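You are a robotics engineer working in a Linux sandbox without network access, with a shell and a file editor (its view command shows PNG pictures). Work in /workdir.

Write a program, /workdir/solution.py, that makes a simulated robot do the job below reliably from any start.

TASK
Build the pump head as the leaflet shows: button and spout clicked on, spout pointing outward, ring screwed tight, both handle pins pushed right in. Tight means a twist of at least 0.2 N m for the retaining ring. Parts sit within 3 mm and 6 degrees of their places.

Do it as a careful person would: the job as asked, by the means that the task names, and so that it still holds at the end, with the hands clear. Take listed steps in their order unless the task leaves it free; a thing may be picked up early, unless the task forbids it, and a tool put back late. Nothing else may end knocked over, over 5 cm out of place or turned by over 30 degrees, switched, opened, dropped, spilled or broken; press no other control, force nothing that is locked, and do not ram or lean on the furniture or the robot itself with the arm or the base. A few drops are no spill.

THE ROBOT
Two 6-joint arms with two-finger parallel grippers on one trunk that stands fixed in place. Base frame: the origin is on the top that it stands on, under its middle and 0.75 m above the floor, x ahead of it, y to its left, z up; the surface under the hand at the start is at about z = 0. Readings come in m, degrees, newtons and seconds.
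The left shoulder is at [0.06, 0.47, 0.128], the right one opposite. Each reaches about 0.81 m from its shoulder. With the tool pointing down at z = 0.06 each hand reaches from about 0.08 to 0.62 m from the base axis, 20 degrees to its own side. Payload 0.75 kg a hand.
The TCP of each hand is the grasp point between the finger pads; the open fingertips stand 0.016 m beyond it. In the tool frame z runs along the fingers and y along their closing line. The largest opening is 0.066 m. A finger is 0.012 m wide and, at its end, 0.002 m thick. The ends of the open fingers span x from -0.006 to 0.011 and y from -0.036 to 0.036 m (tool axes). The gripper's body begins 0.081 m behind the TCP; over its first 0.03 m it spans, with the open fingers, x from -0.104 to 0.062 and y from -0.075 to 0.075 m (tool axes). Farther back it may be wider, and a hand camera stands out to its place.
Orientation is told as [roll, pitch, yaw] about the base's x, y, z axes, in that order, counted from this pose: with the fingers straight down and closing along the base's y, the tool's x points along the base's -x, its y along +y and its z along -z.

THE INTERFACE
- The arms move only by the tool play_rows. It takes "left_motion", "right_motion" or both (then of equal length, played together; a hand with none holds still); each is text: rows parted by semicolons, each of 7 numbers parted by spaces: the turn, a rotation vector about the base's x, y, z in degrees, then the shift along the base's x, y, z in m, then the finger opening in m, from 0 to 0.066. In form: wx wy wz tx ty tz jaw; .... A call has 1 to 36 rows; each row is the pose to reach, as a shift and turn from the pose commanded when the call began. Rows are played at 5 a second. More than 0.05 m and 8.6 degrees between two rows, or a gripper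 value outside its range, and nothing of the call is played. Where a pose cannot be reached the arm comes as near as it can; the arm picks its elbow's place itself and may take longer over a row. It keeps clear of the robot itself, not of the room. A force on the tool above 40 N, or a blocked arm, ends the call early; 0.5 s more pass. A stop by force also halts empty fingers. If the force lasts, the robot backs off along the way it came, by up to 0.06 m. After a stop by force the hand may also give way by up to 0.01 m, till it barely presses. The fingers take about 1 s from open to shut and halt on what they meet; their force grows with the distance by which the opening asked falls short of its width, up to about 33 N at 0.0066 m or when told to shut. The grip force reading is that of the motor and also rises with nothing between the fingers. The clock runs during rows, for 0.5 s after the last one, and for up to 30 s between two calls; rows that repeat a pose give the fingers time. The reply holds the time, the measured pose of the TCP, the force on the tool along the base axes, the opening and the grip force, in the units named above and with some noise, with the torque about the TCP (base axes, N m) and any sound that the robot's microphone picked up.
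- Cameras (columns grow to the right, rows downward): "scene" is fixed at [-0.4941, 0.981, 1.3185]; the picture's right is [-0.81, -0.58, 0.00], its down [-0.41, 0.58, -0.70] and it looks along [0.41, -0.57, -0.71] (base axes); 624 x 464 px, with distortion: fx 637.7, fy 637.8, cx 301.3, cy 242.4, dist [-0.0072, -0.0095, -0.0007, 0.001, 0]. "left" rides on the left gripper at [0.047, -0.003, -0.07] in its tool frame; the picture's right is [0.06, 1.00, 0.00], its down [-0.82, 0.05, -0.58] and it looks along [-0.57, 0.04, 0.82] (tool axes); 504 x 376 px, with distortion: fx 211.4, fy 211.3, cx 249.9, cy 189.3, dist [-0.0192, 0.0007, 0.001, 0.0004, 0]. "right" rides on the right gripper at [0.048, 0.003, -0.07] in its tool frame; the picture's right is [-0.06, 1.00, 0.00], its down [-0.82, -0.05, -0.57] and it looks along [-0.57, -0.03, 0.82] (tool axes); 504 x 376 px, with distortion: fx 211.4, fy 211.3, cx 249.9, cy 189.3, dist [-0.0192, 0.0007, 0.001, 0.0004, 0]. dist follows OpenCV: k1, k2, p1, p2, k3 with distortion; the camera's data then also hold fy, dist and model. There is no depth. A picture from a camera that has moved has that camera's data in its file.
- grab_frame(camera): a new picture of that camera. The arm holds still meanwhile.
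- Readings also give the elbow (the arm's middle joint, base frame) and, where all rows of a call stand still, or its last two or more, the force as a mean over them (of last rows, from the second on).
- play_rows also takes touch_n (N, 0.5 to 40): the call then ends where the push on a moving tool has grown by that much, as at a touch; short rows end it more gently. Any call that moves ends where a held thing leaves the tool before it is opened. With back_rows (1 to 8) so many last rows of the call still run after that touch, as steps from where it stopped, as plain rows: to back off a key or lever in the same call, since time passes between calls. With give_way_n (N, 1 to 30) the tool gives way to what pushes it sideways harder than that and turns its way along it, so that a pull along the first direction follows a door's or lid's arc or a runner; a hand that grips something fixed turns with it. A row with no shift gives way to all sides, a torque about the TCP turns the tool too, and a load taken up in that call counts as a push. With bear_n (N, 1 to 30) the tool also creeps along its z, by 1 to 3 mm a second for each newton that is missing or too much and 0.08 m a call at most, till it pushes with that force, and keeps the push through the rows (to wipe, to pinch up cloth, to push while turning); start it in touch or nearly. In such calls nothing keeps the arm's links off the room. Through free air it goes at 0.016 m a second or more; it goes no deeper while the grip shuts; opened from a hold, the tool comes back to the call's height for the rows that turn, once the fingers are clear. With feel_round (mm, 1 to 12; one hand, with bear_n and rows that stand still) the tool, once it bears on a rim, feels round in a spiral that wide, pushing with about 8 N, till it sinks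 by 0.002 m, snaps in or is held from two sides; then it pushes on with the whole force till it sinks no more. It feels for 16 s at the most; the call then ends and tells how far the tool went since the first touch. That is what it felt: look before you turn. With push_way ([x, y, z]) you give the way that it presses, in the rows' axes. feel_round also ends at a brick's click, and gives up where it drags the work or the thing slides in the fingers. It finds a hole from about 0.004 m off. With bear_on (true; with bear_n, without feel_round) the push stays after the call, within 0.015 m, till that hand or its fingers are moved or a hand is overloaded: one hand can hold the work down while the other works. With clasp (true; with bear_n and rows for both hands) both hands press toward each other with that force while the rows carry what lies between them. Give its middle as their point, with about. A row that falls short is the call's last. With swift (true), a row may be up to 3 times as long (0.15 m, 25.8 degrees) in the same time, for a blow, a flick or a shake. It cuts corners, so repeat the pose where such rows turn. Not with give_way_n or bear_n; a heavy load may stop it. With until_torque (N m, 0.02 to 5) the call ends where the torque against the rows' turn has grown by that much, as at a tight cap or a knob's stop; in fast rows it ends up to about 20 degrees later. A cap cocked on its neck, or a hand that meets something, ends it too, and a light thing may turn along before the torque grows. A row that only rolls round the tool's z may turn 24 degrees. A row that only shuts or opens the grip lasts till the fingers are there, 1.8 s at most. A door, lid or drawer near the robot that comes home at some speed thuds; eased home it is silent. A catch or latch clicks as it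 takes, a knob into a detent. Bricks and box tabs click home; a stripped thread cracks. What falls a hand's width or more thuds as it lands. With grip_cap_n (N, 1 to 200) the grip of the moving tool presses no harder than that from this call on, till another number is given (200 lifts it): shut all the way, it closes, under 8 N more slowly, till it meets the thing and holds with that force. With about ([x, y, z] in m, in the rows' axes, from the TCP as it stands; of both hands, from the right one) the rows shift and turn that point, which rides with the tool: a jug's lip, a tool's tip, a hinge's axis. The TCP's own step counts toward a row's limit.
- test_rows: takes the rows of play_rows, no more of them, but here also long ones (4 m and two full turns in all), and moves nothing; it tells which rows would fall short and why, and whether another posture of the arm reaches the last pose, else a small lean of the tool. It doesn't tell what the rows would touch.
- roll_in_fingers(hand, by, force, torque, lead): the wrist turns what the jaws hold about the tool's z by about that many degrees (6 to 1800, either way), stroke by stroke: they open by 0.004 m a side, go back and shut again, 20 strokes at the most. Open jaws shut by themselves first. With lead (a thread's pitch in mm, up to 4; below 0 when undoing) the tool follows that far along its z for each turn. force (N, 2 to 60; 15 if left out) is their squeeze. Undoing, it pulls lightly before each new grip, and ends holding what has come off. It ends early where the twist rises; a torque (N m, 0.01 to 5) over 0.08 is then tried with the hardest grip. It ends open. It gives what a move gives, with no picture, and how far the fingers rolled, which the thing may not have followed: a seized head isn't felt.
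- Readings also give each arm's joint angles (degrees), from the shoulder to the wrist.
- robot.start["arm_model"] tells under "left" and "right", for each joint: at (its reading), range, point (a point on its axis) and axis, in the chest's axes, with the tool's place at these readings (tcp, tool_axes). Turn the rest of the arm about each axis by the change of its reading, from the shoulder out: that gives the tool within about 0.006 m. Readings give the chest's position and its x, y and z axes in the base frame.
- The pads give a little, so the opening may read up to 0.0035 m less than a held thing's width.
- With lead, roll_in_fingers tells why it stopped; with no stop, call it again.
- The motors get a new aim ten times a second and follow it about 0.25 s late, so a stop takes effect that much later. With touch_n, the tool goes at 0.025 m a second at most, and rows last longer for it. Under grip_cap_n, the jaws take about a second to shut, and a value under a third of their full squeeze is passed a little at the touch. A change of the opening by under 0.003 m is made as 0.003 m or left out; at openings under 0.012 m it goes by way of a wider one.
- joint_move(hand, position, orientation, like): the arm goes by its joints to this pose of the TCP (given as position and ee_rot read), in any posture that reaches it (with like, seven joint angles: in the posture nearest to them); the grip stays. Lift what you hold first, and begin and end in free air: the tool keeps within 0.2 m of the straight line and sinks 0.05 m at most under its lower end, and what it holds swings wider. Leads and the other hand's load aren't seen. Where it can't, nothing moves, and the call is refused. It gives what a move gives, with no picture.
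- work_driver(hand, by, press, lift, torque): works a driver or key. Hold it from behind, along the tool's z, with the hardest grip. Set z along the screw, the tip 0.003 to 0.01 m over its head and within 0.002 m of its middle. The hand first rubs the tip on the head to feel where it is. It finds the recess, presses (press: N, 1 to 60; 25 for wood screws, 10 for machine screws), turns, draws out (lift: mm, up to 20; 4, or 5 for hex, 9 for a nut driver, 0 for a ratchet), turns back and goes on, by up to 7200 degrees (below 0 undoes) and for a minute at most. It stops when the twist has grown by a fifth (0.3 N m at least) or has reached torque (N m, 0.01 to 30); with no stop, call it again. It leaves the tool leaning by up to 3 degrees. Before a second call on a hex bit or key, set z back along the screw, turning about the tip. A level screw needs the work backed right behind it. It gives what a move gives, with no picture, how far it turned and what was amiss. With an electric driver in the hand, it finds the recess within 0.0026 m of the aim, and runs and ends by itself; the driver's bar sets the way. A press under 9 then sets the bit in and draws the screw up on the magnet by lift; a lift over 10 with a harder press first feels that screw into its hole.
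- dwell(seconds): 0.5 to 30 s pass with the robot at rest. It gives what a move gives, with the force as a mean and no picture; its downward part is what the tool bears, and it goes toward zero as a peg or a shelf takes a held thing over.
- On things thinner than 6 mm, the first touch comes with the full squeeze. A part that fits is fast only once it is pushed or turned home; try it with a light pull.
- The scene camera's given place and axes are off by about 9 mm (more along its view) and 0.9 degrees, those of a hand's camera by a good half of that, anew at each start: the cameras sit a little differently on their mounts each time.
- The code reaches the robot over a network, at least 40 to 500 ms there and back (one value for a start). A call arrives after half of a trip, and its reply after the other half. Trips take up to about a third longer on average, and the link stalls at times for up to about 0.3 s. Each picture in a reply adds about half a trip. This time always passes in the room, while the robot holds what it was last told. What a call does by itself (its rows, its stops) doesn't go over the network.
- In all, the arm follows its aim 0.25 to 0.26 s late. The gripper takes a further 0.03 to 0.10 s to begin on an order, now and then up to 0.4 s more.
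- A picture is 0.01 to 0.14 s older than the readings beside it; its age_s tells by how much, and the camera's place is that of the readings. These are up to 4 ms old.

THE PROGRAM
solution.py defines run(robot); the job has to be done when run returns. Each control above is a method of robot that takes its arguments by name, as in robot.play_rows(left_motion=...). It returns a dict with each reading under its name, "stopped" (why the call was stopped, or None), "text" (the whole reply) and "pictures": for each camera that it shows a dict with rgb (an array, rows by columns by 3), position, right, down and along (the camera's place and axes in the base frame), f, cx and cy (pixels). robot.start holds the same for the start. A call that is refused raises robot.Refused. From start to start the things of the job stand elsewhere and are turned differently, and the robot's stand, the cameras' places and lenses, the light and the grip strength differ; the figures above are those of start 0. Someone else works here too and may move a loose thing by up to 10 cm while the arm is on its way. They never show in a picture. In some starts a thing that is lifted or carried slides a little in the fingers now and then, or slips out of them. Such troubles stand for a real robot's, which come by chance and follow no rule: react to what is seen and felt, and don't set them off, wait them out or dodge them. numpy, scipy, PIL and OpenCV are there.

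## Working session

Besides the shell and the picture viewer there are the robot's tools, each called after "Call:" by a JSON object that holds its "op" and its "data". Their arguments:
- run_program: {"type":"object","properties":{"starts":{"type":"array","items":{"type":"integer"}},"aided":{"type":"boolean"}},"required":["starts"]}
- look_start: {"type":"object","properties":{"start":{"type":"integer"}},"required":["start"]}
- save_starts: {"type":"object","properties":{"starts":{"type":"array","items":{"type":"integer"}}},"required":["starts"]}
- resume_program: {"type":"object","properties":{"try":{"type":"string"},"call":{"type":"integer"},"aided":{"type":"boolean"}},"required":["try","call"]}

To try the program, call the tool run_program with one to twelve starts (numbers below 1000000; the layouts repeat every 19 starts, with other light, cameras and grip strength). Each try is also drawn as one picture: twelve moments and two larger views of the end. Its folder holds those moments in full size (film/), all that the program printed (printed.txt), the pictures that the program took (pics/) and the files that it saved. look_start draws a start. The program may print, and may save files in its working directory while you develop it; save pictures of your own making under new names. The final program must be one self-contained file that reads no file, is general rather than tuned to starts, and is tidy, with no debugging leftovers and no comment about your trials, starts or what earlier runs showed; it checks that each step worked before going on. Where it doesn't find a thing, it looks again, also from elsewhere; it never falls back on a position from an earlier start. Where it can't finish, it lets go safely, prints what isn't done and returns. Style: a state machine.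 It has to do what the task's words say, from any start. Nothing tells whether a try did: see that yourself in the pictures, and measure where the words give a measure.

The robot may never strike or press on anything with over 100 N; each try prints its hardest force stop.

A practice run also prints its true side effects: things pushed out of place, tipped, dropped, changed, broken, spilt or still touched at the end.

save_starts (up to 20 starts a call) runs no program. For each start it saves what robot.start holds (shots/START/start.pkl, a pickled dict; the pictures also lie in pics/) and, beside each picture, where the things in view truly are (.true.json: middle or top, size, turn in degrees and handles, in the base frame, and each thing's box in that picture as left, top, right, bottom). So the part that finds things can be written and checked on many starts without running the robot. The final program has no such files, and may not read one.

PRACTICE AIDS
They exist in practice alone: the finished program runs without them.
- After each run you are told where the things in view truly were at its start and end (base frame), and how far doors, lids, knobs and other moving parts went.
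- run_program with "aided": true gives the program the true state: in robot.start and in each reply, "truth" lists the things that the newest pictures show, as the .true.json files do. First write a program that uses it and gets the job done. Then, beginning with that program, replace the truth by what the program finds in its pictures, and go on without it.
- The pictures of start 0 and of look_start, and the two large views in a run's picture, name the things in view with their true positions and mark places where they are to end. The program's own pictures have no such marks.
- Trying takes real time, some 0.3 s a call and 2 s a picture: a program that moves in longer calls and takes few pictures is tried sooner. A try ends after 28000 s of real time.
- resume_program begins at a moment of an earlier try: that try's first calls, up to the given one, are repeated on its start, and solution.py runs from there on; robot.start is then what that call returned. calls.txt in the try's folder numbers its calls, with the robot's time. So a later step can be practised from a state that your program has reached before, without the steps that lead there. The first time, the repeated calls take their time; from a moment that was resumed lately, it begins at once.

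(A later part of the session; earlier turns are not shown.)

```bash
cd /workdir; cat src/00_head.py src/10_poses.py src/30_models.py src/55_search.py
```

```text
"""Builds the pump head with two soft arms, guided by their hand cameras.

Poses are 4 x 4 matrices in the base frame, in metres. Models and offsets are written in millimetres.
"""
import collections
import functools
import itertools
import re

import cv2
import numpy as np
from scipy.spatial import cKDTree
from scipy.spatial.transform import Rotation

MM = 0.001
DEG = np.pi / 180
EX, EY, EZ = np.eye(3)
UNITS = np.repeat([MM, DEG], 3)
# ---------------------------------------------------------------------------------------------- poses

def unit(v):
    return v / np.maximum(np.linalg.norm(v, axis=-1, keepdims=True), 1e-12)


def exp_turn(v):
    return cv2.Rodrigues(np.array(v, float))[0]


def log_turn(R):
    v = np.array([R[2, 1] - R[1, 2], R[0, 2] - R[2, 0], R[1, 0] - R[0, 1]]) / 2
    sin, cos = np.sqrt(v @ v), (R[0, 0] + R[1, 1] + R[2, 2] - 1) / 2
    if cos < -0.99:
        return Rotation.from_matrix(R).as_rotvec()
    return v * (np.arctan2(sin, cos) / sin if sin > 1e-12 else 1)


def pose(R=np.eye(3), p=(0, 0, 0)):
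    M = np.eye(4)
    M[:3, :3], M[:3, 3] = R, p
    return M


def shift(x=0.0, y=0.0, z=0.0):
    """A shift given in millimetres."""
    return pose(p=(x * MM, y * MM, z * MM))


def turn(axis, degrees):
    return pose(exp_turn(axis * degrees * DEG))


def inverse(M):
    return pose(M[:3, :3].T, -M[:3, :3].T @ M[:3, 3])


def apply(M, points):
    return np.asarray(points) @ M[:3, :3].T + M[:3, 3]


def nudge(M, d):
    """The pose M shifted by d[:3] and turned about its own origin by the rotation vector d[3:]."""
    return pose(exp_turn(d[3:]) @ M[:3, :3], M[:3, 3] + d[:3])


def gap(A, B):
    """The nudge that takes pose B to pose A."""
    return np.concatenate([A[:3, 3] - B[:3, 3], log_turn(A[:3, :3] @ B[:3, :3].T)])


def heading(v):
    return np.arctan2(v[1], v[0]) / DEG


def angle(a, b):
    return np.arccos(np.clip(unit(a) @ unit(b), -1, 1)) / DEG


def distance(A, B):
    """How far apart the origins of two poses are, in millimetres."""
    return np.linalg.norm(A[:3, 3] - B[:3, 3]) / MM


def cheapest(costs, extra):
    """The least of some costs, once extra(k), which is slow and never below 0, is added; and its number k."""
    best = np.inf, None
    for k in np.argsort(costs):
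        if costs[k] >= best[0]:
            break
        best = min(best, (costs[k] + extra(k), k), key=first)
    return best


def first(option):
    return option[0]


def grid(*spans):
    """All points of a regular grid about the origin; each span is (reach, step)."""
    axes = [np.arange(-int(reach / step), int(reach / step) + 1) * step for reach, step in spans]
    return np.stack(np.meshgrid(*axes, indexing='ij'), -1).reshape(-1, len(spans))
# --------------------------------------------------------------------------------------------- models

PAINTS = ['black', 'gloss', 'slate', 'grey', 'white', 'steel', 'red', 'orange', 'yellow', 'green']


def finger(side):
    """A finger in the tool's frame when the grip is shut."""
    loops = []
    for z, bulge in ((-80, 0), (-60, 5), (-53, 7), (-47, 6), (-41, 3.2), (-37, 0), (16, 0)):
        d = 16 - z
        far, near, outer = -1.9 - 0.36 * min(d, 72), 7.9 + 0.2 * min(d, 72) + bulge, 2 + 0.43 * min(d, 60)
        loop = np.array([(far, 0.1 * d, z), (near, 0.12 * d, z), (near, outer, z), (far, outer, z)])
        loops.append((loop * [1, side, 1])[::side])
    return Shape(black=[skin(loops)])


FINGERS = {side: finger(side) for side in (1, -1)}
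HAND_BOXES = np.array([[(28, -26, -101), (78, 26, -58)], [(-104, -75, -200), (62, 75, -81)]])   # camera, body
HAND_BODY = Shape(black=[box(*ends.T.ravel()) for ends in HAND_BOXES])


@functools.lru_cache(8)
def hand(opening):
    return HAND_BODY.joined([(shape, shift(y=side * opening / 2)) for side, shape in FINGERS.items()])


@functools.lru_cache(8)
def hand_dots(opening):
    dots = hand(opening).dots
    return np.vstack([dots[::12], dots[dots[:, 2] > -0.03]])


def housing():
    body = lathe([(56, 0), (56, 25.2), (53.9, 27.3), (40.1, 27.3), (40.1, 43.8), (38.3, 45.6), (26.7, 45.6), (26.7, 54),
                  (24.7, 54), (24.7, 14), (8.5, 14), (8.5, 25.8), (4.2, 25.8), (4.2, 14)], 40)
    socket = lathe([(11.7, 16), (11.7, 30), (5, 30), (5, 18)], 20, (64.2, 0, 0))
    pieces = [body, socket, box(50, 74.8, -11, 11, 10.6, 16.8), box(-74.4, -50, -15.2, 15.2, 9, 25.9)]
    for s in (1, -1):
        pieces += [box(-9.1, 9.1, 38.5 * s, 41 * s, 25, 44), box(10.3, 14.7, 42 * s, 51.5 * s, 25, 35.4)]
    return Shape(gloss=pieces)


def handle():
    path = np.vstack([(9.7, 47.7), arc((-45.6, 23.4), 24.3, 90, 180, 7),
                      arc((-45.6, -23.4), 24.3, 180, 270, 7), (9.7, -47.7)])
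    section = np.array([(-6.3, 0), (6.3, 0), (6.3, 14.4), (-6.3, 14.4)])
    holes = [lathe([(2.6, 41.35), (2.6, 54.05)], 12, (0, 0, 7.8), turn(EX, 90 * s)) for s in (1, -1)]
    return Shape(slate=[sweep(np.c_[path, np.zeros(len(path))], section, EZ)] + holes)


def spout():
    path = np.vstack([(0, 26.8), arc((32.5, 15), 11.8, 90, 19, 6), (46.9, 9.4)])
    hub = lathe([(4.7, 0), (4.7, 11.2), (8.4, 11.2), (8.4, 31.5), (7.3, 34), (4.9, 35)], 16)
    return Shape(black=[hub], steel=[sweep(np.insert(path, 1, 0, 1), circle(4.3, 12), EY)])


def tray():
    posts = [lathe([(7, 7), (7, 21.2), (3, 21.2), (3, 9)], 16, (-35.1, -75.1, 0)),
             lathe([(8.8, 7), (8.8, 17)], 16, (-35.1, -10, 0)),
             lathe([(11, 7), (11, 21.5), (5.1, 21.5), (5.1, 9)], 20, (-12, 65, 0)), box(-42, -31.7, 59, 71, 7, 29.7)]
    posts += [box(36 + 2.5 * s, 36 + 7.5 * s, y - 2, y + 2, 7, 18) for y in (-66, -51, 9, 24) for s in (1, -1)]
    return Shape(grey=[box(-70, 70, -110, 110, 0, 8)], white=posts)


SHAPES = {
    'housing': housing(), 'handle': handle(), 'spout': spout(), 'tray': tray(),
    'valve': Shape(orange=[lathe([(2.6, 0), (2.6, 13), (8.2, 13), (8.2, 14.6), (4.9, 14.6), (4.9, 34)], 16)]),
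    'spring': Shape(steel=[hoop([(11.5, 0), (11.5, 34), (10.1, 34), (10.1, 0)], 20)]),
    'bellows': Shape(white=[lathe([(23.9, 0), (23.9, 37.7), (5.5, 37.7), (5.5, 46)], 32)]),
    'button': Shape(red=[lathe([(23.9, 0), (23.9, 1.5), (20.9, 1.5), (19.6, 18)], 32)]),
    'ring': Shape(grey=[hoop([(29.9, 0), (29.8, 19), (21, 19), (21, 17.4), (28, 17.4), (28, 0)])]),
    'pin': Shape(steel=[lathe([(1.3, 0), (2.3, 1.5), (2.3, 25)], 12)],
                 yellow=[lathe([(6.2, 24.2), (6.2, 34.4), (3.5, 34.7)], 16)]),
}
# ------------------------------------------------------------------------------------ finding the parts

SOLID = 0.15                                                 # the weight of a thing's area against its edges
LAYERS = (4 + 8 * np.arange(7)) * MM
UPSIDE_DOWN, ON_SIDE = turn(EX, 180), turn(EY, 90)
RESTS = {                                                    # the ways in which each part can lie
    'tray': [np.eye(4)], 'housing': [np.eye(4)], 'handle': [np.eye(4)],
    'bellows': [np.eye(4), ON_SIDE, turn(EY, 156)], 'ring': [np.eye(4), UPSIDE_DOWN],
    'button': [np.eye(4), UPSIDE_DOWN], 'valve': [np.eye(4), UPSIDE_DOWN, turn(EY, 73), turn(EY, 99)],
    'pin': [ON_SIDE, turn(EY, 80), UPSIDE_DOWN], 'spring': [np.eye(4), ON_SIDE],
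    'spout': [np.eye(4), turn(EX, 90), turn(EX, -90), turn(EY, 174)],
}
CRADLES = {                                                  # where the tray is shaped to hold a part
    'pin': [shift(36, y, 16) @ turn(EX, 90) for y in (-46.5, 28.5)], 'valve': [shift(-35, -75, 9)],
    'spout': [shift(-12, 65, 10.5) @ turn(EZ, 180)], 'spring': [shift(-35, -10, 8)],
}
MIDDLE = np.array([0.27, 0, 0])                              # where both hands work with ease
ROBOT = [(0, 0, 0.05), (0.045, 0.47, 0.105), (0.045, -0.47, 0.105)]   # its three feet: x, y, radius
ROUND = {'valve', 'spring', 'bellows', 'button', 'ring', 'pin'}
CLICKING = {'button', 'spout'}


class Thing(Node):
    """The tray or a part, where it was last seen."""

    def __init__(self, kind, M=np.eye(4), shape=None):
        super().__init__(M)
        self.kind, self.shape, self.score = kind, shape or SHAPES[kind], 0.0
        self.lost, self.searches, self.misses = True, 0, 0
        self.unfit = kind in CLICKING                        # known not to be home, whatever the pictures show
        self.mirages = []                                    # the places at which it was sought in vain
        self.last_seen, self.handled = MIDDLE, False         # where it last surely was, and whether it was ever held

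    def centre(self):
        return apply(self.value, self.shape.centre)

    def dots(self):
        return apply(self.value, self.shape.dots)

    def among(self, places):
        return any(np.linalg.norm(place - self.centre()) < 0.012 for place in places)

    def spun(self, degrees):
        """Its pose if it were turned about the upright through its middle."""
        middle = self.value[:3, 3] if self.kind == 'housing' else self.centre()
        return pose(p=middle) @ turn(EZ, degrees) @ pose(p=-middle) @ self.value

    def lowest(self):
        return apply(self.value, self.shape.corners)[:, 2].min()

    def resting(self, loose=10, sinking=0.7):
        """The tie that keeps it near where it is, and level on the mat if it stands there on a flat side."""
        level = pose(exp_turn(np.cross(self.value[:3, 2], EZ) * np.sign(self.value[2, 2]))) @ self.value
        level[:3, 3] = self.value[:3, 3]
        if abs(self.value[2, 2]) < 0.99 or self.kind == 'spout':
            return tie(self, self.value.copy(), [loose, loose, 4, 8, 8, 15])
        on_mat = self.lowest() < (15 if self.shape.radius > 0.04 else 4) * MM
        level[2, 3] -= apply(level, self.shape.corners)[:, 2].min() * on_mat
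        return tie(self, level, [loose, loose, sinking if on_mat else 4, 0.4, 0.4, 15])


def laid(shape, M):
    """The pose in which a shape, turned as by M, lies on the mat at the origin."""
    return pose(p=-apply(M, shape.centre) * [1, 1, 0] - apply(M, shape.corners)[:, 2].min() * EZ) @ M


def cells(points):
    """The rows and columns of the plan's cells under some points."""
    index = np.round((points[..., :2] - PLAN[0, 0]) / CELL).astype(int)
    return tuple(np.moveaxis(np.clip(index, 0, np.array(PLAN.shape[:2]) - 1), -1, 0))


def disc(radius):
    return cv2.getStructuringElement(cv2.MORPH_ELLIPSE, (2 * int(radius / CELL) + 1,) * 2)


def footprint(thing):
    """1 in the plan's cells under a thing, else 0."""
    outline = cv2.convexHull(np.stack(cells(apply(thing.value, thing.shape.corners))[::-1], 1).astype(np.int32))
    return cv2.fillConvexPoly(np.zeros(PLAN.shape[:2], np.uint8), outline, 1)


def layers(views, paints, known, heights=LAYERS):
    """How well each cell of each layer suits each of the paints, by all views in which no known thing hides it."""
    total = np.zeros((len(heights),) + PLAN.shape[:2] + (len(paints) + 1,), np.float32)
    for view in views:
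        C = inverse(view.camera.value)
        hiding = [t.shape.triangles(C @ t.value)[(t.shape.paint == PAINTS.index('white')) | (t.kind != 'tray')]
                  for t in known]
        weight = view.beside(np.vstack([view.covers] + hiding)) * ramp(view.steepness(), 0.45, 1) ** 2
        image = np.dstack([view.paints()[..., paints] * weight[..., None], 255 * weight])
        for layer, height in zip(total, heights):
            layer += view.plan(image, height)
    return (total[..., :-1] + 3) / (total[..., -1:] + 10)


def open_ground(views, known):
    """1 in the cells that are not under the robot, the leaflet or anything else large and unknown."""
    blocked = (layers(views, [PAINTS.index('green')], [], [0])[0, ..., 0] < 0.5).astype(np.uint8)
    for thing in known:
        blocked &= 1 - footprint(thing)
    blocked = cv2.morphologyEx(blocked, cv2.MORPH_OPEN, np.ones((61, 61), np.uint8))
    for x, y, radius in ROBOT:
        blocked[np.hypot(*(PLAN - [x, y]).T).T < radius] = 1
    return 1 - blocked


def guesses(kind, views, known, allowed):
    """For each way to lie, the poses at which a part's paints best fill its shape and end at its outline."""
    shape = SHAPES[kind]
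    paints, paint = np.unique(shape.paint[shape.dot_face], return_inverse=True)
    volume = layers(views, paints, known)
    steps = np.array(volume.strides) // volume.itemsize
    likely = (volume[..., np.bincount(paint).argmax()] > 0.35).any(0).astype(np.uint8)
    places = cv2.dilate(likely, disc(0.04 if kind in ('handle', 'ring', 'spout') else 0.01)) & allowed
    stride = 4 if kind == 'tray' else 2 if shape.radius > 0.02 else 1
    rows, columns = np.array(np.nonzero(places[::stride, ::stride])) * stride
    raised = sum((footprint(t)[rows, columns] for t in known if t.kind == 'tray'), 0 * rows)
    spots = np.c_[PLAN[rows, columns], raised * 8 * MM]
    flat = np.c_[raised, rows, columns] @ steps[:3]
    for rest in RESTS[kind] if len(rows) else []:
        spins, poses, scores = 1 if kind in ROUND and abs(rest[2, 2]) > 0.99 else 24, [], []
        for yaw in np.arange(spins) * 360 / spins:
            M = laid(shape, turn(EZ, yaw) @ rest)
            inner = apply(M, shape.dots)
            halo = inner + 9 * MM * unit(shape.normals[shape.dot_face] @ M[:3, :3].T * [1, 1, 0])
            clear = shape.few[cKDTree(inner[:, :2]).query(halo[shape.few, :2])[0] > 7 * MM]
            filled = []
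            for points, k in ((inner, shape.few), (halo, clear)):
                layer = np.abs(points[k, 2:] - LAYERS[:-1]).argmin(1)
                offsets = np.c_[layer, np.round(points[k, :2] / CELL).astype(int), paint[k]] @ steps
                filled.append(volume.take(flat[:, None] + offsets, mode='clip').mean(1))
            poses.append(M)
            scores.append(filled[0] - 0.8 * filled[1])
        scores, yaws = np.array(scores), np.arange(spins) * 360 / spins
        for _ in range(6 if spins == 1 or shape.radius > 0.04 else 14):
            i, j = np.unravel_index(scores.argmax(), scores.shape)
            yield scores[i, j], pose(p=spots[j]) @ poses[i]
            alike = abs((yaws - yaws[i] + 180) % 360 - 180) < 25
            scores[np.ix_(alike, np.linalg.norm(spots - spots[j], axis=1) < 0.6 * shape.radius)] = -1


def relief(known):
    """The height of the known things over each of the plan's cells."""
    heights, dots = np.zeros(PLAN.shape[:2], np.float32), np.vstack([t.dots() for t in known])
    np.maximum.at(heights, cells(dots), dots[:, 2])
    return cv2.morphologyEx(heights, cv2.MORPH_CLOSE, np.ones((3, 3)))


def perches(sought, views, known, most=120):
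    """Poses at any tilt, near where a part was lost, in which it best fills what the views show of its paints."""
    shape, heights, reach = sought.shape, (np.arange(-20, 45) + 0.5) * 2 * CELL, 30
    paints, paint = np.unique(shape.paint[shape.dot_face], return_inverse=True)
    rows, columns = (np.clip(c + 2 * np.arange(-50, 51), 0, n - 1) for c, n in zip(cells(sought.last_seen), PLAN.shape))
    volume = np.zeros((len(heights), len(rows), len(columns), len(paints)), np.float32)
    for k in np.flatnonzero((heights > 0) & (heights < 0.1)):
        layer = sum(layers(views, paints, hiding, heights[k:k + 1])[0][rows][:, columns] for hiding in (known, []))
        volume[k] = layer - 0.8 * cv2.blur(layer, (25, 25)).reshape(layer.shape)
    volume[heights[:, None, None] < cv2.erode(relief(known), np.ones((5, 5)))[rows][:, columns]] = -1
    volume, found = np.moveaxis(volume, -1, 0).copy(), []
    for k, spin in itertools.product(range(180), [0] if sought.kind in ROUND else range(0, 360, 15)):
        M = turn(EZ, 137.5 * k) @ turn(EY, np.arccos(1 - k / 90) / DEG) @ turn(EZ, spin) @ pose(p=-shape.centre)
        if M[2, 2] > {'handle': 0.5, 'spring': 0, 'bellows': -0.6}.get(sought.kind, -1):     # alike both ways up
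            steps = np.round(apply(M, shape.dots[shape.few[::2]]) / (2 * CELL)).astype(int) + 20
            filling = sum(volume[p, z:z + 21, x:x + 2 * reach + 1, y:y + 2 * reach + 1]
                          for p, (x, y, z) in zip(paint[shape.few[::2]], steps))
            z, x, y = np.unravel_index(filling.argmax(), filling.shape)
            found.append((-filling.max(), pose(p=[*PLAN[rows[x + 20], columns[y + 20]], heights[z + 20]]) @ M))
    return [M for _, M in sorted(found, key=first)[:most]]


def find(sought, views, known, allowed, hints=()):
    """The likeliest place of a thing, tried against the pictures' edges; None if there is none.

    Hints are further poses to try, each with a liking for it."""
    kind = sought.kind
    free = allowed * np.prod([1 - footprint(t) for t in known if t.kind not in ('tray', 'handle')], 0, np.uint8)
    tidy = not sought.handled                                # then it lies the usual way up, and likely in its cradle
    trials = [(0.2 * filling - 0.08 * (tidy and kind != 'spout' and abs(M[2, 2] - RESTS[kind][0][2, 2]) > 0.3), M)
              for filling, M in guesses(kind, views, known, free)]
    trials += [(0.15, tray.value @ M) for tray in known if tidy and tray.kind == 'tray' for M in CRADLES.get(kind, [])]
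    trials += hints
    tried, fitted, twins = [], [], [t.centre() for t in known if t.kind == kind]
    for liking, M in trials:
        thing = Thing(kind, M, sought.shape)
        sights = sights_of(thing, views, known)
        if sights and not thing.among(twins):
            shifts = grid((6, 1.5), (6, 1.5), (3 * (kind in ('pin', 'spout')), 3)) * MM
            tried.append((slide(sights, [M], shifts) + liking, liking, sights))
    for _, liking, sights in sorted(tried, key=lambda t: -t[0])[:6]:
        thing = sights[0].node
        tilt, low = angle(thing.value[:3, 2], EZ), thing.lowest() * (thing.lowest() > 14 * MM)
        adjust(sights, [thing.resting()], (5, 3, 2))
        unlike = ramp(np.mean(paint_marks(sights) + [0]), 0.45, 0.2)
        thing.score = mean_score(sights) - 0.15 * thing.among(sought.mirages) - 0.25 * unlike
        risen, tipped = abs(thing.lowest() - low - 5 * MM) / MM, abs(angle(thing.value[:3, 2], EZ) - tilt)
        fitted.append((thing.score + liking - 0.3 * ramp(risen, 6.5, 12) - 0.3 * ramp(tipped, 12, 22), thing))
    return max(fitted, key=first)[1] if fitted else None


def fixed(node):
    return Node(node.value, free=False)


def sights_of(thing, views, others, most=4):
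    """The sights of a thing in the nearest views that show it, followed by those of what may cover it there."""
    def seen(view):
        uv = view.project(apply(inverse(view.camera.value), thing.dots()[thing.shape.few]))
        return sample(view.free, uv[None]).mean() / np.linalg.norm(view.camera.value[:3, 3] - thing.centre())

    views = sorted((view for view in views if seen(view) > 1), key=lambda view: -seen(view))[:most]
    near = [t for t in others if t is not thing and np.linalg.norm(t.centre() - thing.centre()) < 0.1 + t.shape.radius]
    return [Sight(view, t.shape, t, weight=float(t is thing), camera=fixed(view.camera))
            for t in [thing] + near for view in views]


def slide(sights, poses, shifts, riders=(), blur=1.5):
    """Puts the first sight's node at the pose and shift that the pictures support best; returns that support.

    Other nodes may ride along with the shift."""
    node, best = sights[0].node, (-np.inf, None, None)
    for node.value in poses:
        support, count = np.zeros(len(shifts)), 10
        for sight, others in covering(sights):
            way = (sight.node in [node, *riders]) - (sight.camera in riders)
            if way:
                M, moves = sight.pose(), way * shifts @ sight.camera.value[:3, :3]
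                directions, dots, k = sight.trace(others, spacing=4), sight.upper_dots(others, 60), sight.clear
                if sight.trust[k].sum():
                    edges = apply(M, sight.points[k]), directions[k] @ M[:3, :3].T
                    support += sight.view.support(*edges, moves, blur) @ sight.trust[k]
                    count += sight.trust[k].sum()
                    if len(dots):
                        support += SOLID * sight.trust[k].sum() * (sight.view.solid(dots + moves[:, None]).mean(1) - 1)
        best = max(best, (support.max() / count, node.value, pose(p=shifts[support.argmax()])), key=first)
    node.value = best[1]
    for moved in [node, *riders]:
        moved.value = best[2] @ moved.value
    return best[0]


def orient(sights):
    """Turns the pump about its axis till the upper faces of all that juts out of it lie least on bare mat."""
    pump, scores = sights[0].node, np.zeros(120)
    shape, poses = pump.shape, [pump.value @ turn(EZ, 3 * k) for k in range(len(scores))]
    dots = shape.dots[(shape.normals[shape.dot_face, 2] > 0.5) & (np.hypot(*shape.dots[:, :2].T) > 57 * MM)]
    for sight, others in covering(sights):
        for k, M in enumerate(inverse(sight.camera.value) @ poses):
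            points = apply(M, dots)
            seen = sight.view.shows(points, [shape.triangles(M), *others])
            scores[k] += sight.view.solid(points[None])[0] @ seen
    pump.value = poses[scores.argmax()]


def bundle(views, things, reaches=(5, 3, 2)):
    """Fits the things, the cameras and the joints' errors to all views at once."""
    sights = []
    for view, thing in itertools.product(views, things):
        centre = apply(inverse(view.camera.value), thing.centre())
        if np.linalg.norm(centre) < 0.45 and angle(centre, EZ) < 62:
            sights.append(Sight(view, thing.shape, thing))
    eyes = dict.fromkeys(view.eye for view in views)
    ties = [view.eye.hold(view, [0.7, 0.7, 0.7, 0.12, 0.12, 0.12]) for view in views]
    ties += [eye.usual_errors() for eye in eyes] + [thing.resting(30) for thing in things]
    ties += [tie(eye.mount, eye.fingers_mount, [0.3, 0.3, 0.5, 0.25, 0.25, 0.25]) for eye in eyes]
    adjust(sights, ties, reaches)
    return mean_score(sights)
```

```bash
cd /workdir; cat src/75_grips.py src/80_bench.py
```

```text
# ---------------------------------------------------------------------------------------------- grips

PAD_X, TIP_Z = 2.5, 16                                       # the middle and the end of the pads in the tool's frame
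SPINS = np.arange(0, 360, 15)


class Grip:
    """A way to take a part: the pads close on a site whose z is a cylinder's axis, and reach past it by a depth."""

    def __init__(self, site, width, depth, spin=0, pitch=0, pad=PAD_X):
        self.site, self.width = site @ turn(EZ, spin), width
        self.held = shift(pad, 0, TIP_Z - depth) @ inverse(turn(EY, pitch) @ DOWN)       # the site in the tool's frame
        self.tool = self.site @ inverse(self.held)                                       # the tool in the part's frame
        self.wide = np.clip(width + 9, 13.5, OPEN)


def grips(site, width, depth, pitches=(0, 10, 20), spins=SPINS):
    """Families of grips, pitched either way; those of one family differ only by a turn about the site's axis."""
    pitches = sorted({sign * pitch for pitch in pitches for sign in (1, -1)} - {-180})
    return [[Grip(site, width, depth, spin, pitch) for spin in spins] for pitch in pitches]


def singly(families):
    return [[grip] for family in families for grip in family]


def flanks(site, width, depth, spin=90, pitches=(90,)):
    """Grips from the flat sides of the spout."""
    return singly(grips(site, width, depth, pitches, [side + a for side in (spin, spin + 180) for a in (0, -12, 12)]))


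FITTING = {                                                  # grips with which a part can go to its place
    'housing': grips(shift(z=50), 53.6, 3.5),
    'pump': grips(shift(z=60), 59.8, 6),
    'valve': grips(shift(z=29), 9.8, 4, (0, 10, 20, 30)),
    'spring': grips(shift(z=29), 23, 4, (0, 10, 20, 30)),
    'bellows': grips(shift(z=42.5), 11, 3.3),
    'button': grips(shift(z=11), 40, 5),
    'ring': grips(shift(z=11), 59.8, 6),
    'spout': singly(grips(shift(z=27), 16.8, 5, spins=(0, 180))),
    'handle': singly(grips(shift(-69.9, 0, 8), 12.6, 4.5, spins=(90, 270))),
    'pin': grips(shift(z=30.5), 12.6, 4, (60, 70, 80))[3:],
}
SHIFTING = {                                                 # grips with which it can be laid elsewhere or passed on
    'valve': grips(shift(z=5), 5.2, 2.3, (65, 90, 115, 180)) + grips(shift(z=26), 9.8, 3, (45, 75, 105)),
    'spring': grips(shift(z=7), 23, 4, (65, 90, 115)) + grips(shift(z=27), 23, 4, (45,)),
    'bellows': grips(shift(z=14), 47.8, 5, (65, 90, 115, 160, 180)) + grips(shift(z=28), 47.8, 4, (0, 30, 40, 48, 54)),
    'button': grips(shift(z=1), 46.5, 5, (135, 155, 180)) + grips(shift(z=11), 40, 4, (30, 40, 50)),
    'ring': grips(shift(z=8), 59.8, 4, (135, 155, 180)) + grips(shift(z=11), 59.8, 4, (30, 40, 50)),
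    'spout': sum((flanks(shift(x, 0, 26.8) @ ON_SIDE, 8.6, 4) for x in (19, 26, 31)), [])
             + flanks(shift(45, 0, 15) @ turn(EY, -19), 8.6, 4) + flanks(shift(z=5), 9.4, 4)
             + flanks(shift(z=17.5) @ ON_SIDE, 35, 4) + singly(grips(shift(z=4), 9.4, 4, (135, 160, 180), (0, 180))),
    'handle': singly(grips(shift(-69.9, 0, 8), 12.6, 4, (35, 50), (90, 270)))
              + singly(sum((grips(shift(-30, y, 8), 12.6, 4, (0, 20, 40), (0, 180)) for y in (47.7, -47.7)), [])),
    'pin': grips(shift(z=30.5), 12.6, 4, (0, 45, 90, 105, 120)) + grips(shift(z=7), 4.4, 2, (65, 90, 115, 180)),
}


def box_corners(box):
    return np.array(list(itertools.product(*box.T)))


def clearance(M, dots, shut, opened, load=None, mat=0):
    """How many mm the hand at pose M, its fingers between two openings, keeps from the mat and from some dots."""
    boxes = [*HAND_BOXES] + ([] if load is None else [load])
    tips = box_corners(np.array([(-2, -opened / 2 - 2, TIP_Z), (8, opened / 2 + 2, TIP_Z)]))
    least = apply(M, np.vstack([tips, *map(box_corners, boxes)]) * MM)[:, 2].min() / MM - mat
    points = M[:3, :3].T @ (dots - M[:3, 3]).T / MM
    x, y, back = points[0], abs(points[1]), TIP_Z - points[2]
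    fingers = np.max([-back, back - 97, 0.94 * (-2 - 0.36 * back - x), x - 8 - 0.2 * back,
                      0.92 * (y - opened / 2 - 2 - 0.43 * back), shut / 2 + 0.1 * back - y], 0)
    gaps = [np.maximum(low[:, None] - points, points - high[:, None]).max(0) for low, high in boxes]
    return np.min([fingers, *gaps], initial=least)


def over_mat(M, opening):
    """A tool pose, lifted if need be till the hand clears the mat."""
    return shift(z=max(0, -clearance(M, np.zeros((0, 3)), opening, opening))) @ M


def cramped(M, dots, grip, opened, mat=0):
    """The cost of the lack of room for a grip; endless if the hand would run into something."""
    room = clearance(M, dots, grip.width, opened, mat=mat)
    return 2 * ramp(room, 7, 0) ** 2 + 3 * ramp(room, 0.5, -1) if room > -1 else np.inf
# ------------------------------------------------------------------------------------------ the bench

SURVEY = [(0, 220, 200, -120, 15), (15, 200, 240, -30, -10), (40, 280, 240, 0, -10), (70, 440, 240, -30, -10),
          (65, 420, 220, 50, 0), (40, 360, 220, -70, 10), (25, 250, 200, 100, 15)]
SAFE_HEIGHT = 85                                             # above everything that may stand on the mat
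SNUG = [0.8, 0.25, 1.2, 0.8, 0.8, 1.5, 3.5]                  # how well a load's place in the fingers is known
SLIPPED = [3, 0.25, 3, 1, 10, 3, 12]
LARGE = ['tray', 'housing', 'handle', 'ring', 'button', 'bellows']
SMALL = ['valve', 'pin', 'pin', 'spout', 'spring']
LEAST_SCORES = collections.defaultdict(lambda: 0.37, housing=0.22, tray=0.27, pin=0.3, spout=0.3)


def lookouts(tilts, distances):
    """Tool poses from which the hand's camera looks at the origin."""
    to_tool = DOWN @ turn(EY, 15) @ shift(-47, 0, 70)
    return np.array([turn(EZ, around) @ turn(EY, tilt) @ shift(z=away) @ turn(EZ, roll) @ to_tool
                     for around in range(0, 360, 20) for tilt in tilts for away in distances
                     for roll in (0, 35, -35, 180, 145, -145)])


OVERLOOKS = lookouts((25, 40), (240, 280))


class LoadFit:
    """The load of a hand, as its own camera and maybe others show it."""

    def __init__(self, arm, own, views):
        self.arm, self.camera = arm, own.camera
        self.site = Node(self.tool() @ arm.held)
        self.sights = [Sight(view, arm.load.shape, self.site, inverse(arm.grip.site), choose=self.stress, most=MOST)
                       for view in views]

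    def stress(self, points, contour):
        """The tip of a pin matters most."""
        return 1 + 2 * (points[:, 2] < 2 * MM) * (self.arm.load.kind == 'pin')

    def tool(self):
        return self.camera.value @ inverse(self.arm.mount.value)

    def held(self):
        return inverse(self.tool()) @ self.site.value

    def tie(self, sigma):
        """The tie that keeps the load where it was taken: along and about the tool's axes, and about the site's."""
        def misses():
            d, axis = gap(self.held(), self.arm.taken), self.arm.taken[:3, 2]
            return np.r_[d[:3] / MM, (d[3:] - axis * (axis @ d[3:])) / DEG, axis @ d[3:] / DEG] / sigma
        return Tie([self.site, self.camera], misses)

    def search(self, sights):
        """Tries the ways in which the load may have turned and slid between the pads, coarsely and then finely."""
        R, sights = self.tool()[:3, :3], sorted(sights, key=lambda sight: sight.node is not self.site)
        self.site.value = self.tool() @ self.arm.taken
        for fineness, reach, step, blur in ((4, 6, 1, 1.5), (1.5, 3, 0.33, 0.6)):
            shifts = grid((reach, step), (0, 1), (reach, step)) * MM @ R.T
            if self.arm.load.kind not in ROUND:
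                slide(sights, [self.site.value @ turn(EZ, a * fineness) for a in range(-9, 10)], shifts, blur=blur)
            poses = [nudge(self.site.value, np.r_[0, 0, 0, R[:, 1] * a * fineness * DEG]) for a in range(-6, 7)]
            slide(sights, poses, shifts, blur=blur)

    def take_over(self, slipped):
        arm = self.arm
        arm.held = self.held()
        arm.taken = arm.held if slipped else arm.taken
        arm.load.value = arm.pose() @ arm.point()


class Bench:
    """The two arms and the things before them."""

    def __init__(self, robot):
        self.robot = robot
        self.arms = left, right = [Arm(robot, name) for name in SIDES]
        left.other, right.other = right, left
        self.things = [Thing(kind) for kind in LARGE + SMALL]
        self.pump, self.fitted = self.thing('housing'), {}   # the fitted parts, with their poses in the housing
        self.part = None                                     # the part whose turn it is
        self.ground, self.scenery = np.ones(PLAN.shape[:2], np.uint8), np.zeros((0, 3))

    def thing(self, kind):
        return next((t for t in self.things if t.kind == kind), None)

    def holder(self, thing):
        return next((arm for arm in self.arms if arm.load and arm.load is thing), None)

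    def free_arms(self):
        return [arm for arm in self.arms if not arm.load]

    def standing(self):
        return [t for t in self.things if not t.lost and not self.holder(t)]

    def join(self, thing, M):
        """Counts a part as one with the housing from now on, at a pose in the housing's frame."""
        self.things.remove(thing)
        self.fitted[thing] = M
        self.reshape()

    def single_out(self, thing):
        """Counts a fitted part as a thing of its own again."""
        thing.value = self.pump.value @ self.fitted.pop(thing)
        self.things.append(thing)
        self.reshape()

    def reshape(self):
        outer = [(t.shape, M) for t, M in self.fitted.items() if t.kind not in ('valve', 'spring')]
        self.pump.shape = SHAPES['housing'].joined(outer)

    def obstacles(self, near=None, but=None):
        """Dots on all that a hand has to keep clear of; dense only about one place, if one is given."""
        dots = np.vstack([t.dots() for t in self.standing() if t is not but] + [self.scenery[:0]])
        if near is None:
            return np.vstack([dots[::5], self.scenery])
        away = np.linalg.norm(dots[:, :2] - near[:2], axis=1)
        scenery = self.scenery[np.linalg.norm(self.scenery[:, :2] - near[:2], axis=1) < 0.3]
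        return np.vstack([dots[away < 0.07], dots[(away >= 0.07) & (away < 0.3)][::8], scenery])

    # ---- looking

    def sweep(self, arm):
        """Views of an arm's half of the bench; the arm begins and ends parked."""
        views = []
        for place in SURVEY:
            arm.swing(arm.joints(polar(arm.side, *place)))
            views.append(arm.look())
        arm.swing(arm.joints(parking(arm)))
        return views

    def take_stock(self):
        """Looks the bench over with both hand cameras, finds how the arms are off and where the things lie."""
        views = [arm.view(self.robot.start['pictures'][arm.name], arm.q, arm.opening) for arm in self.arms]
        for arm in self.arms:
            arm.home(arm.joints(parking(arm)))
        for arm in self.arms:
            views += self.sweep(arm)
            arm.find_mount([view for view in views if view.eye is arm])
        line_up(views)
        for kinds, reaches in ((LARGE, (6, 4, 3)), (SMALL, (3, 2))):
            for thing in (t for t in self.things if t.kind in kinds):
                self.locate(thing, views)
                if thing.kind == 'tray':
                    self.ground = open_ground(views, self.standing())
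            bundle(views, self.standing(), reaches)
        for thing in self.standing():
            thing.last_seen = thing.centre()
        self.ground = open_ground(views, self.standing())
        self.scenery = scenery(self.ground)

    def locate(self, thing, views, within=np.inf, hints=()):
        """Looks for a lost thing in some views, within a distance of where it was."""
        near = np.linalg.norm(PLAN - thing.last_seen[:2], axis=2) < within
        found = find(thing, views, self.standing(), cv2.erode(self.ground, disc(0.01)) * near, hints)
        if found and found.score > 0.85 * LEAST_SCORES[thing.kind]:
            thing.value, thing.lost = found.value, False
            if thing is self.pump:
                self.refit(thing, views, 4, None)

    def overlook(self, place, count):
        """Views of a place from above, from several sides, by the free hand that is best placed for it."""
        poses, views = pose(p=place * [1, 1, 0]) @ OVERLOOKS, []
        arm = min(self.free_arms(), key=lambda arm: np.percentile(arm.strain(poses).clip(0, 9), 20))
        self.park(arm.other)
        dots = np.vstack([self.obstacles(), arm.other.dots()])
        cameras, costs = (poses @ arm.mount.value)[:, :3, 3], arm.strain(poses)
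        for _ in range(count):
            _, k = cheapest(costs, lambda k: 0 if clearance(poses[k], dots, OPEN, OPEN) > 15 else np.inf)
            if k is not None:
                self.travel(arm, poses[k], OPEN)
                views.append(arm.look())
                costs = costs + 4 * ramp(np.linalg.norm(cameras - cameras[k], axis=1), 0.2, 0)
        return views

    def refit(self, thing, views, reach=12, turns=(0, -6, 6, -12, 12)):
        """Fits a thing to some views near where it was; returns False if they show that it is not there.

        With no turns to try, it may be turned any way."""
        for arm in self.arms:
            if arm.load:
                arm.load.value = arm.pose() @ arm.point()
        before, sights = thing.value, sights_of(thing, views, [t for t in self.things if not t.lost])
        if len(paint_marks(sights)) < 4:
            return True
        shifts = grid(*[(reach, 1 + reach / 40)] * 2, (3 + reach / 8, 3)) * MM
        if turns is None:
            slide(sights, [before], shifts)
            orient(sights)
            turns, shifts = (0, -4, 4), grid((3, 1), (3, 1), (0, 1)) * MM
        upright = thing.kind in ROUND and abs(before[2, 2]) > 0.9
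        slide(sights, [thing.spun(a) for a in turns[:1 if upright else None]], shifts)
        adjust(sights, [thing.resting(sinking=3)], (4, 2, 2))
        if not shown(thing, sights):
            thing.value = before
            return False
        thing.last_seen = thing.centre()
        return True

    def fit(self, thing, *details, **more):
        if not self.refit(thing, *details, **more):
            thing.mirages.append(thing.centre())
            raise Lost(thing)

    def fit_load(self, arm, view):
        """Finds how the load sits in the fingers, from the hand's own picture."""
        load = LoadFit(arm, view, [view])
        sights = load.sights + [Sight(view, t.shape, fixed(t), weight=0) for t in self.standing() if t is self.pump]
        view.camera.free = False
        adjust(sights, [load.tie(SNUG)])
        load.take_over(improve(sights, [load.tie(SLIPPED)], lambda: load.search(sights), 0.1, load.sights))

    def fit_offer(self, giver, views):
        """Finds a load that is held out to the other hand, as that hand's joints have it, in the views of both."""
        own, fingers = giver.look(), []
        load = LoadFit(giver, own, [*views, own])
        for view in views:
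            view.camera.free = False
            giver.other.cover(view)
            fingers += giver.hand_sights(view, own.camera)
        sights, reckoned = load.sights + fingers, own.camera.value
        ties = [tie(own.camera, reckoned, [4, 4, 4, 0.8, 0.8, 0.8])]

        def place(slipped=True):
            own.camera.value = reckoned
            if slipped:
                load.search(load.sights[-1:])
            slide(sights, [load.site.value], grid(*[(12, 1.5)] * 3) * MM, [own.camera], 2)

        place(False)
        adjust(sights, ties + [load.tie(SNUG)])
        load.take_over(improve(sights, ties + [load.tie(SLIPPED)], place, 0.03, load.sights))
        giver.load.value = load.tool() @ giver.point()

    # ---- moving

    def travel(self, arm, M, opening=None, floor=SAFE_HEIGHT):
        """Takes the hand to a pose by the first way that keeps well clear of all, or else by the clearest."""
        if arm.joints(M) is None:
            raise Trouble(f'the {arm.name} arm cannot reach there')
        dots, load = np.vstack([self.obstacles(), arm.other.dots()]), arm.load_box()
        widths = min(arm.opening, opening or OPEN), max(arm.opening, opening or 0)
        ends = [(N, clearance(N, dots, *widths, load)) for N in (arm.pose(), M)]

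        def lack(N):
            wanted = min([14] + [room - 1 + 0.1 * distance(N, end) for end, room in ends])
            return wanted - clearance(N, dots, *widths, load)

        best = 9, None
        for corners in detours(arm, M, floor * (np.linalg.norm(gap(M, arm.pose())[:2]) > 0.04)):
            path = np.array([arm.q] + joint_path([arm.q] + corners))
            best = min(best, (max(lack(arm.tool(q)) for q in [*path, *(path[1:] + path[:-1]) / 2]), corners), key=first)
            if best[0] <= 0:
                break
        if best[1] is None:
            raise Trouble(f'the {arm.name} arm finds no clear way')
        arm.swing(*best[1], opening=opening)

    def park(self, arm):
        """Takes an arm out of the other one's way."""
        if distance(arm.pose(), parking(arm)) > 40:
            self.travel(arm, parking(arm))


def detours(arm, M, floor):
    """Ways to a pose that rise to a height or more, as the joint readings at their corners; the plainest first.

    A way may begin by backing off, pass the arm's parking place, and end along the fingers."""
    heights = [height for height in (0, 40, SAFE_HEIGHT, 105, 130, 160, 200, 240) if height >= floor]
    for parks, out, back, height in itertools.product((0, 1), (0, 50), (0, 50), heights):
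        start, end = arm.pose() @ shift(z=-out), M @ shift(z=-back)
        corners = [arm.joints(start) if out else arm.q, arm.raised(start, height), *[arm.joints(parking(arm))] * parks,
                   arm.raised(end, height), arm.joints(end), arm.joints(M)]
        if all(q is not None for q in corners):
            yield corners


def parking(arm):
    return polar(arm.side, 5, 240, 240) @ shift(z=100 if arm.load else 0)


def paint_marks(sights):
    return [mark for sight, others in (covering(sights) if sights else []) for mark in sight.paint_marks(others)]


def shown(thing, sights):
    """Whether the pictures show a thing's edges and paints where it is thought to be; no clear view may deny it."""
    score = min([mean_score(sights)] + [1.6 * sight.score for sight in sights if sight.count > 25])
    return score > LEAST_SCORES[thing.kind] and np.mean(paint_marks(sights) + [0]) > 0.35


def scenery(ground):
    """Dots on the robot's column and on a slope, as steep as the leaflet, that rises over all unknown ground."""
    depth = cv2.distanceTransform(1 - ground, cv2.DIST_L2, 3)[::5, ::5] * CELL
    k = (depth > 0) & (depth < 0.15) & (PLAN[::5, ::5, 0] > -0.08)
    column = [circle(np.interp(z, (0.065, 0.12), (0.05, 0.02)), 16) + z * EZ for z in np.arange(0, 0.4, 0.015)]
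    return np.vstack([np.c_[PLAN[::5, ::5][k], 0.02 + 1.5 * depth[k]], *column])
```

```bash
cd /workdir; cat src/85_hands.py src/88_fitting.py
```

```text
# ------------------------------------------------------------------------------- taking and setting down

class Hands(Planner):
    """Takes, passes and sets down things."""

    def take(self, arm, thing, grip):
        """Looks at a thing from close by and closes the fingers on it, on the bench or in the other hand."""
        giver, views = self.holder(thing), []
        if not giver:
            self.park(arm.other)
        for back, reach in ((APPROACH, 25), (shift(z=-22), 4)):
            M = thing.value @ grip.tool @ back
            arm.line(M) if views else self.travel(arm, M, grip.wide)
            views.append(arm.look())
            self.fit_offer(giver, views) if giver else self.fit(thing, views, reach)
            if thing.kind in ROUND:                          # no picture tells how it is turned about its axis
                thing.value = thing.value @ turn(EZ, gap(inverse(thing.value) @ M, grip.tool)[5] / DEG)
        M, tray = thing.value @ grip.tool, self.thing('tray')
        if not giver and not tray.lost and cv2.dilate(footprint(tray), disc(0.02))[cells(M[:3, 3])]:
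            self.refit(tray, views, 4, [0])
        if clearance(M, self.obstacles(M[:3, 3], thing), grip.width, grip.wide, mat=-5) < -2:
            raise Trouble(f'there is no room for this grip on the {thing.kind}')
        arm.way_out = M @ shift(z=-35)
        arm.settle(M @ shift(z=-14), [1.2, 1, 3, 2, 2, 3], tries=3)
        M = M @ shift(z=min(1.5 * thing.misses, 3))
        arm.line(M, speed=5)
        arm.settle(M, [1, 1, 0.8, 2, 2, 3], tries=4)
        self.grasp(arm, thing, grip)
        miss = gap(inverse(arm.pose()) @ thing.value @ grip.site, grip.held)
        arm.load, arm.grip, arm.way_out, thing.misses = thing, grip, None, 0
        thing.mirages.clear()
        arm.taken = arm.held = nudge(grip.held, miss * [1, 0, 1, 0, 1, 0])
        if giver:
            self.let_go(giver, 6)
        else:
            if thing.kind == 'pin' and self.on_pump(thing):  # its tip may be in a hole
                arm.line(pose(p=22 * MM * thing.value[:3, 2]) @ arm.pose(), speed=3)
            arm.line(shift(z=9 if thing is self.pump else 22) @ arm.pose(), speed=6)
        self.fit_load(arm, arm.look())

    def grasp(self, arm, thing, grip):
        """Shuts the fingers and checks that they meet the thing's width."""
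        arm.fingers(0)
        if abs(arm.opening + 1.3 - grip.width) > 3:
            thing.misses += 1
            if thing.misses % 2 == 0:
                thing.mirages.append(thing.centre())
                thing.lost = True
            raise Trouble(f'the fingers closed to {arm.opening:.1f} mm on the {thing.kind}')

    def let_go(self, arm, wider=8):
        """Opens the fingers and draws them back."""
        if arm.load:
            arm.drop()
        arm.way_out = arm.pose() @ shift(z=-30)
        arm.fingers(arm.opening + 1.5 + wider)
        arm.leave()

    def set_down(self, arm, goal):
        """Stands the load on the mat."""
        M = shift(z=9) @ over_mat(goal @ inverse(arm.point()), arm.grip.wide)
        self.travel(arm, M, floor=0 if arm.load is self.pump else 40)
        self.fit_load(arm, arm.look())
        arm.line(over_mat(shift(z=-1.5) @ goal @ inverse(arm.point()), arm.grip.wide), speed=4)
        self.let_go(arm)

    def unload(self, arm):
        """Frees a hand: its load goes to a free spot, or else onto what is right below it."""
        try:
            self.set_down(arm, self.free_spot(arm))
        except Trouble:
            if not arm.load:
                raise
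            dots = arm.dots()
            room = np.min(dots[:, 2] - relief(self.standing())[cells(dots)]) / MM
            arm.line(shift(z=min(3 - room, 0)) @ arm.pose(), speed=6)
            self.let_go(arm)

    def shift_pump(self, teams, urge=0):
        """Stands the pump in a better place if that is worth while; returns whether it did."""
        move = self.pump_move(teams, urge)
        if move:
            arm, grip, goal = move
            self.take(arm, self.pump, grip)
            self.set_down(arm, goal)
            self.fit(self.pump, [arm.look()])
        return move is not None

    def hand_over(self, thing, route):
        """Passes a part to the other hand, which takes it with another grip."""
        giver = route.arm.other
        self.park(route.arm)
        self.travel(giver, route.meeting @ inverse(giver.point()))
        self.fit_load(giver, giver.look())
        self.take(route.arm, thing, route.grip)
# ------------------------------------------------------------------------------------- fitting the parts

PUSHES = 10, 16, 22                                          # N, tried in turn on a part that clicks
PINCHES = 8, 14, 20                                          # N; the last only if the others were not enough
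HOOKING = (2.2, 23, -6), (2.2, 15.6, -6), (-1.5, 15.6, -6), (-3, 12.5, -2), (-4, 11, 0)      # aside, out and roll
LAG = 2.4                                                    # mm; a load that lags more than this has met something
CREEP = [0.2, 0.2, 0.2, 0.05, 0.05, 0.05]                    # how far a resting camera may stray from its readings
TIGHT = 0.25                                                 # N m as read, with the wrist's own friction


class Fitter(Hands):
    """While one hand fits a part, the other looks on from the side."""

    def tool_at(self, arm, seat, out=0):
        """The tool's pose when the load is some millimetres out of a seat."""
        return self.pump.value @ seat @ shift(z=out) @ inverse(arm.point())

    def off(self, thing, seat):
        """How far a thing is from a seat, in mm and degrees along the seat's axes."""
        return gap(inverse(self.pump.value @ seat) @ thing.value, np.eye(4)) / UNITS

    def post(self, option):
        """Posts the other hand to watch the load go to its seat; on its way it looks whether the pump is still there."""
        arm, watcher = option.arm, option.arm.other
        for height in (SAFE_HEIGHT, 0):
            _, M = self.lookout_for(option)
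            if M is None:
                raise Trouble(f'the {watcher.name} hand finds no place to look on')
            q = watcher.raised(M, height)
            self.travel(watcher, M if q is None else watcher.tool(q), OPEN)
            self.fit(self.pump, [watcher.look()], 25, turns=range(-6, 7, 2))
        self.lookout = None
        self.watch(arm, drift=6)

    def watch(self, arm, drift=0.5, free=True):
        """Finds the load and the pump in the pictures of both hands at once, as the working arm's joints have them.

        The arm's reckoning may have drifted by some millimetres since the last time. Only a load that is free
        of the pump is seen well enough to tell whether it has slipped."""
        own, far = arm.look(), arm.other.look(self.lookout)
        pump, reckoned, load = self.pump, own.camera.value, LoadFit(arm, own, [own, far])
        mouth = apply(self.option.seat, FITS[self.part.kind].entry * MM * EZ)

        def nearness(points, contour):
            return 1 + 5 * ramp(np.linalg.norm(points - mouth, axis=1) / MM, 25, 8)

        arm.other.cover(far)
        fixture = [Sight(view, pump.shape, pump, choose=nearness, most=2 * MOST) for view in (far, own)]
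        fingers = arm.hand_sights(far, own.camera)
        sights = fixture + load.sights + fingers
        if self.lookout:
            ties = [tie(pump, pump.value, [3, 3, 0.1, 0.05, 0.05, 2]), tie(far.camera, far.camera.value, CREEP)]
        else:
            ties = [pump.resting(), tie(far.camera, far.camera.value, [1, 1, 3, 0.7, 0.7, 0.7])]
            slide(load.sights + fixture + fingers, [load.site.value], grid(*[(9, 1.5)] * 3) * MM, [own.camera], 2)
        ties.append(tie(own.camera, own.camera.value, np.repeat([drift, 0.1 + drift / 10], 3)))
        adjust(sights, ties + [load.tie(SNUG)])
        improve(sights, ties + [load.tie(SNUG)], lambda: slide(
            sights, [pump.spun(a) for a in range(-6, 7, 2)], grid((8, 1), (8, 1), (0, 1)) * MM), 0.03, fixture)
        slipped = free and improve(sights, ties + [load.tie(SLIPPED)], lambda: load.search(sights), 0.03, load.sights)
        if mean_score(fixture) < 0.22:
            raise Lost(pump)
        load.take_over(slipped)
        for node in (pump, far.camera, own.camera):
            node.value = reckoned @ inverse(own.camera.value) @ node.value
        self.lookout = Node(far.camera.value @ inverse(arm.other.camera(far.q)))
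        return own, far

    def offer(self, arm, seat, tolerance):
        """Holds the load at a pose in the housing's frame, till the pictures agree."""
        for _ in range(4):
            arm.settle(self.pump.value @ seat, tolerance, arm.point())
            self.watch(arm)
            if (abs(self.off(arm.load, seat)) < 1.3 * np.array(tolerance)).all():
                return

    def feed(self, arm, seat, stages, lag=LAG):
        """Feeds the load toward its seat, stage by stage; returns whether it followed to the last."""
        for out in stages:
            arm.line(self.tool_at(arm, seat, out), speed=2.5)
            self.watch(arm, free=False)
            if self.off(arm.load, seat)[2] > out + lag:
                return False
        return True

    def hook(self, arm, seat, stages):
        """Feeds the handle, which fits closely round two lugs.

        One end goes down beside its lug and draws it along, which brings the other lug clear of the other end."""
        for aside, out, roll in HOOKING:
            arm.line(self.tool_at(arm, seat @ shift(0, aside, out) @ turn(EX, roll)), speed=2.5)
        self.watch(arm, free=False)
        return self.off(arm.load, seat)[2] < out + LAG and self.feed(arm, seat, stages)

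    def thread(self, arm, seat, stages):
        """Feeds a pin into the handle. If it then misses the hole in the lug, it draws the handle toward its stop."""
        if not self.feed(arm, seat, stages[:-1]):
            return False
        for drawn in (0, 2, 4):
            if drawn:
                self.feed(arm, shift(drawn) @ seat, stages[-2:-1])
            if self.feed(arm, seat, stages[-1:], 4):
                break
        return True

    def press_home(self, arm, seat, clicks):
        """Pushes the load harder and harder till it clicks; returns whether it did."""
        arm.line(self.tool_at(arm, seat), speed=2)
        for force in PUSHES:
            if arm.clicks == clicks:
                arm.play(arm.pushing(-force * EZ, arm.point()))
        arm.play(arm.easing())
        return arm.clicks > clicks

    def measure(self, part, views):
        """Finds a released part in or over the nearest free seat; raises Lost if it is not there."""
        self.fit(self.pump, views, 5 if self.lookout else 15, turns=(0, -3, 3))
        goal = min((self.pump.value @ seat for seat in self.free_seats(part.kind)), key=lambda M: distance(M, part.value))
        sights, half = sights_of(part, views, [self.pump]), min(FITS[part.kind].entry, 24) / 2
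        if sights:
            slide(sights, [goal], (grid((1, 1), (1, 1), (half + 1, 1)) + (half - 1) * EZ) * MM @ goal[:3, :3].T)
            adjust(sights, [tie(part, part.value, [1.5, 1.5, 1.5, 3, 3, 3])])
        if not shown(part, sights):
            raise Lost(part)

    def screw_stroke(self):
        """Takes the ring from above and turns it till it resists or the wrist ends; returns how far it turned freely.

        Pressing down keeps the housing from turning on the mat before the ring is tight."""
        def cost(option):
            arm, M = option.arm, self.pump.value @ option.tool
            return arm.strain(M) + np.nan_to_num(abs(arm.side * arm.readings(M)[0][5] / DEG - 160)) / 5

        _, arm, grip, *_ = min(self.screwings(), key=cost)
        self.park(arm.other)
        M = self.pump.value @ grip.tool
        self.travel(arm, M @ shift(z=-35), OPEN)
        self.fit(self.pump, [arm.look()], 20, None)
        M = pose(M[:3, :3], apply(self.pump.value, grip.tool[:3, 3]))
        arm.way_out = M @ shift(z=-30)
        arm.line(M @ shift(z=-16))
        arm.settle(M @ shift(z=-14), [1, 1, 3, 1, 1, 10], tries=3)
        arm.line(M, speed=5)
        arm.settle(M, [0.6, 0.6, 1, 0.5, 0.5, 10])
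        self.grasp(arm, self.pump, grip)
        arm.play(arm.pushing(-min(0.8 * arm.squeeze, 24) * EZ, np.eye(4)))
        twists = []
        while arm.side * arm.aim[5] > -135 * DEG and sum(twist > TIGHT for twist in twists[-2:]) < 2:
            arm.play([arm.aim - np.r_[np.zeros(5), arm.side * a * DEG] for a in (6, 12, 18, 24, 30, 30)])
            twists.append(arm.torque[2])
        arm.play(arm.easing())
        self.let_go(arm)
        return 30 * sum(twist <= TIGHT for twist in twists)

    def pinch_teams(self):
        seats = FITS['pin'].seats
        return [[self.pokings(arm, seat) for arm, seat in zip(self.arms, order)] for order in (seats, seats[::-1])]

    def pins_out(self, seats=FITS['pin'].seats):
        """How far each fitted pin stands out of the nearest of some seats."""
        return {pin: min(distance(M, seat) for seat in seats) for pin, M in self.fitted.items() if pin.kind == 'pin'}

    def pinch_pins(self, forces):
        """Pushes both pins in at once with the fingertips of both hands, so that each hand backs the other."""
        pokes = min(([self.easiest(role) for role in team] for team in self.pinch_teams()),
                    key=lambda team: sum(map(first, team)))
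        if any(poke is None for _, poke in pokes):
            raise Trouble('the pins cannot be reached from both sides')
        (left, right), pokes = self.arms, [poke for _, poke in pokes]

        def tool(poke, before, home=False):
            """The tool's pose some millimetres before a pin's head, where that is now or where it belongs."""
            out = 0 if home else min(self.pins_out([poke.seat]).values())
            return self.pump.value @ pose(p=poke.seat[:3, 2] * (out + before) * MM) @ poke.tool

        self.park(right)
        for arm, poke in zip(self.arms, pokes):
            M = pose(tool(poke, 0)[:3, :3], self.pump.centre()) @ shift(z=-120)
            self.travel(arm, arm.tool(arm.raised(M, 0)), OPEN)
            self.fit(self.pump, [arm.look()], 20 if arm is left else 10, (0, -3, 3))
            self.travel(arm, tool(poke, 20) @ shift(z=-15), 0, floor=0)
            arm.way_out = arm.pose()
            arm.line(tool(poke, 7))
            arm.settle(tool(poke, 3), [1, 1, 1, 3, 3, 3])
        for home, poke in itertools.product((False, True), pokes):
            poke.arm.line(tool(poke, -1, home), speed=2)
        for force in forces:
            aims = [poke.arm.pushing(-force * (self.pump.value @ poke.seat)[:3, 2], poke.grip.site) for poke in pokes]
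            left.play(aims[0], others=aims[1])
        left.play(left.easing(), others=right.easing())
        for arm in self.arms:
            arm.leave()
```

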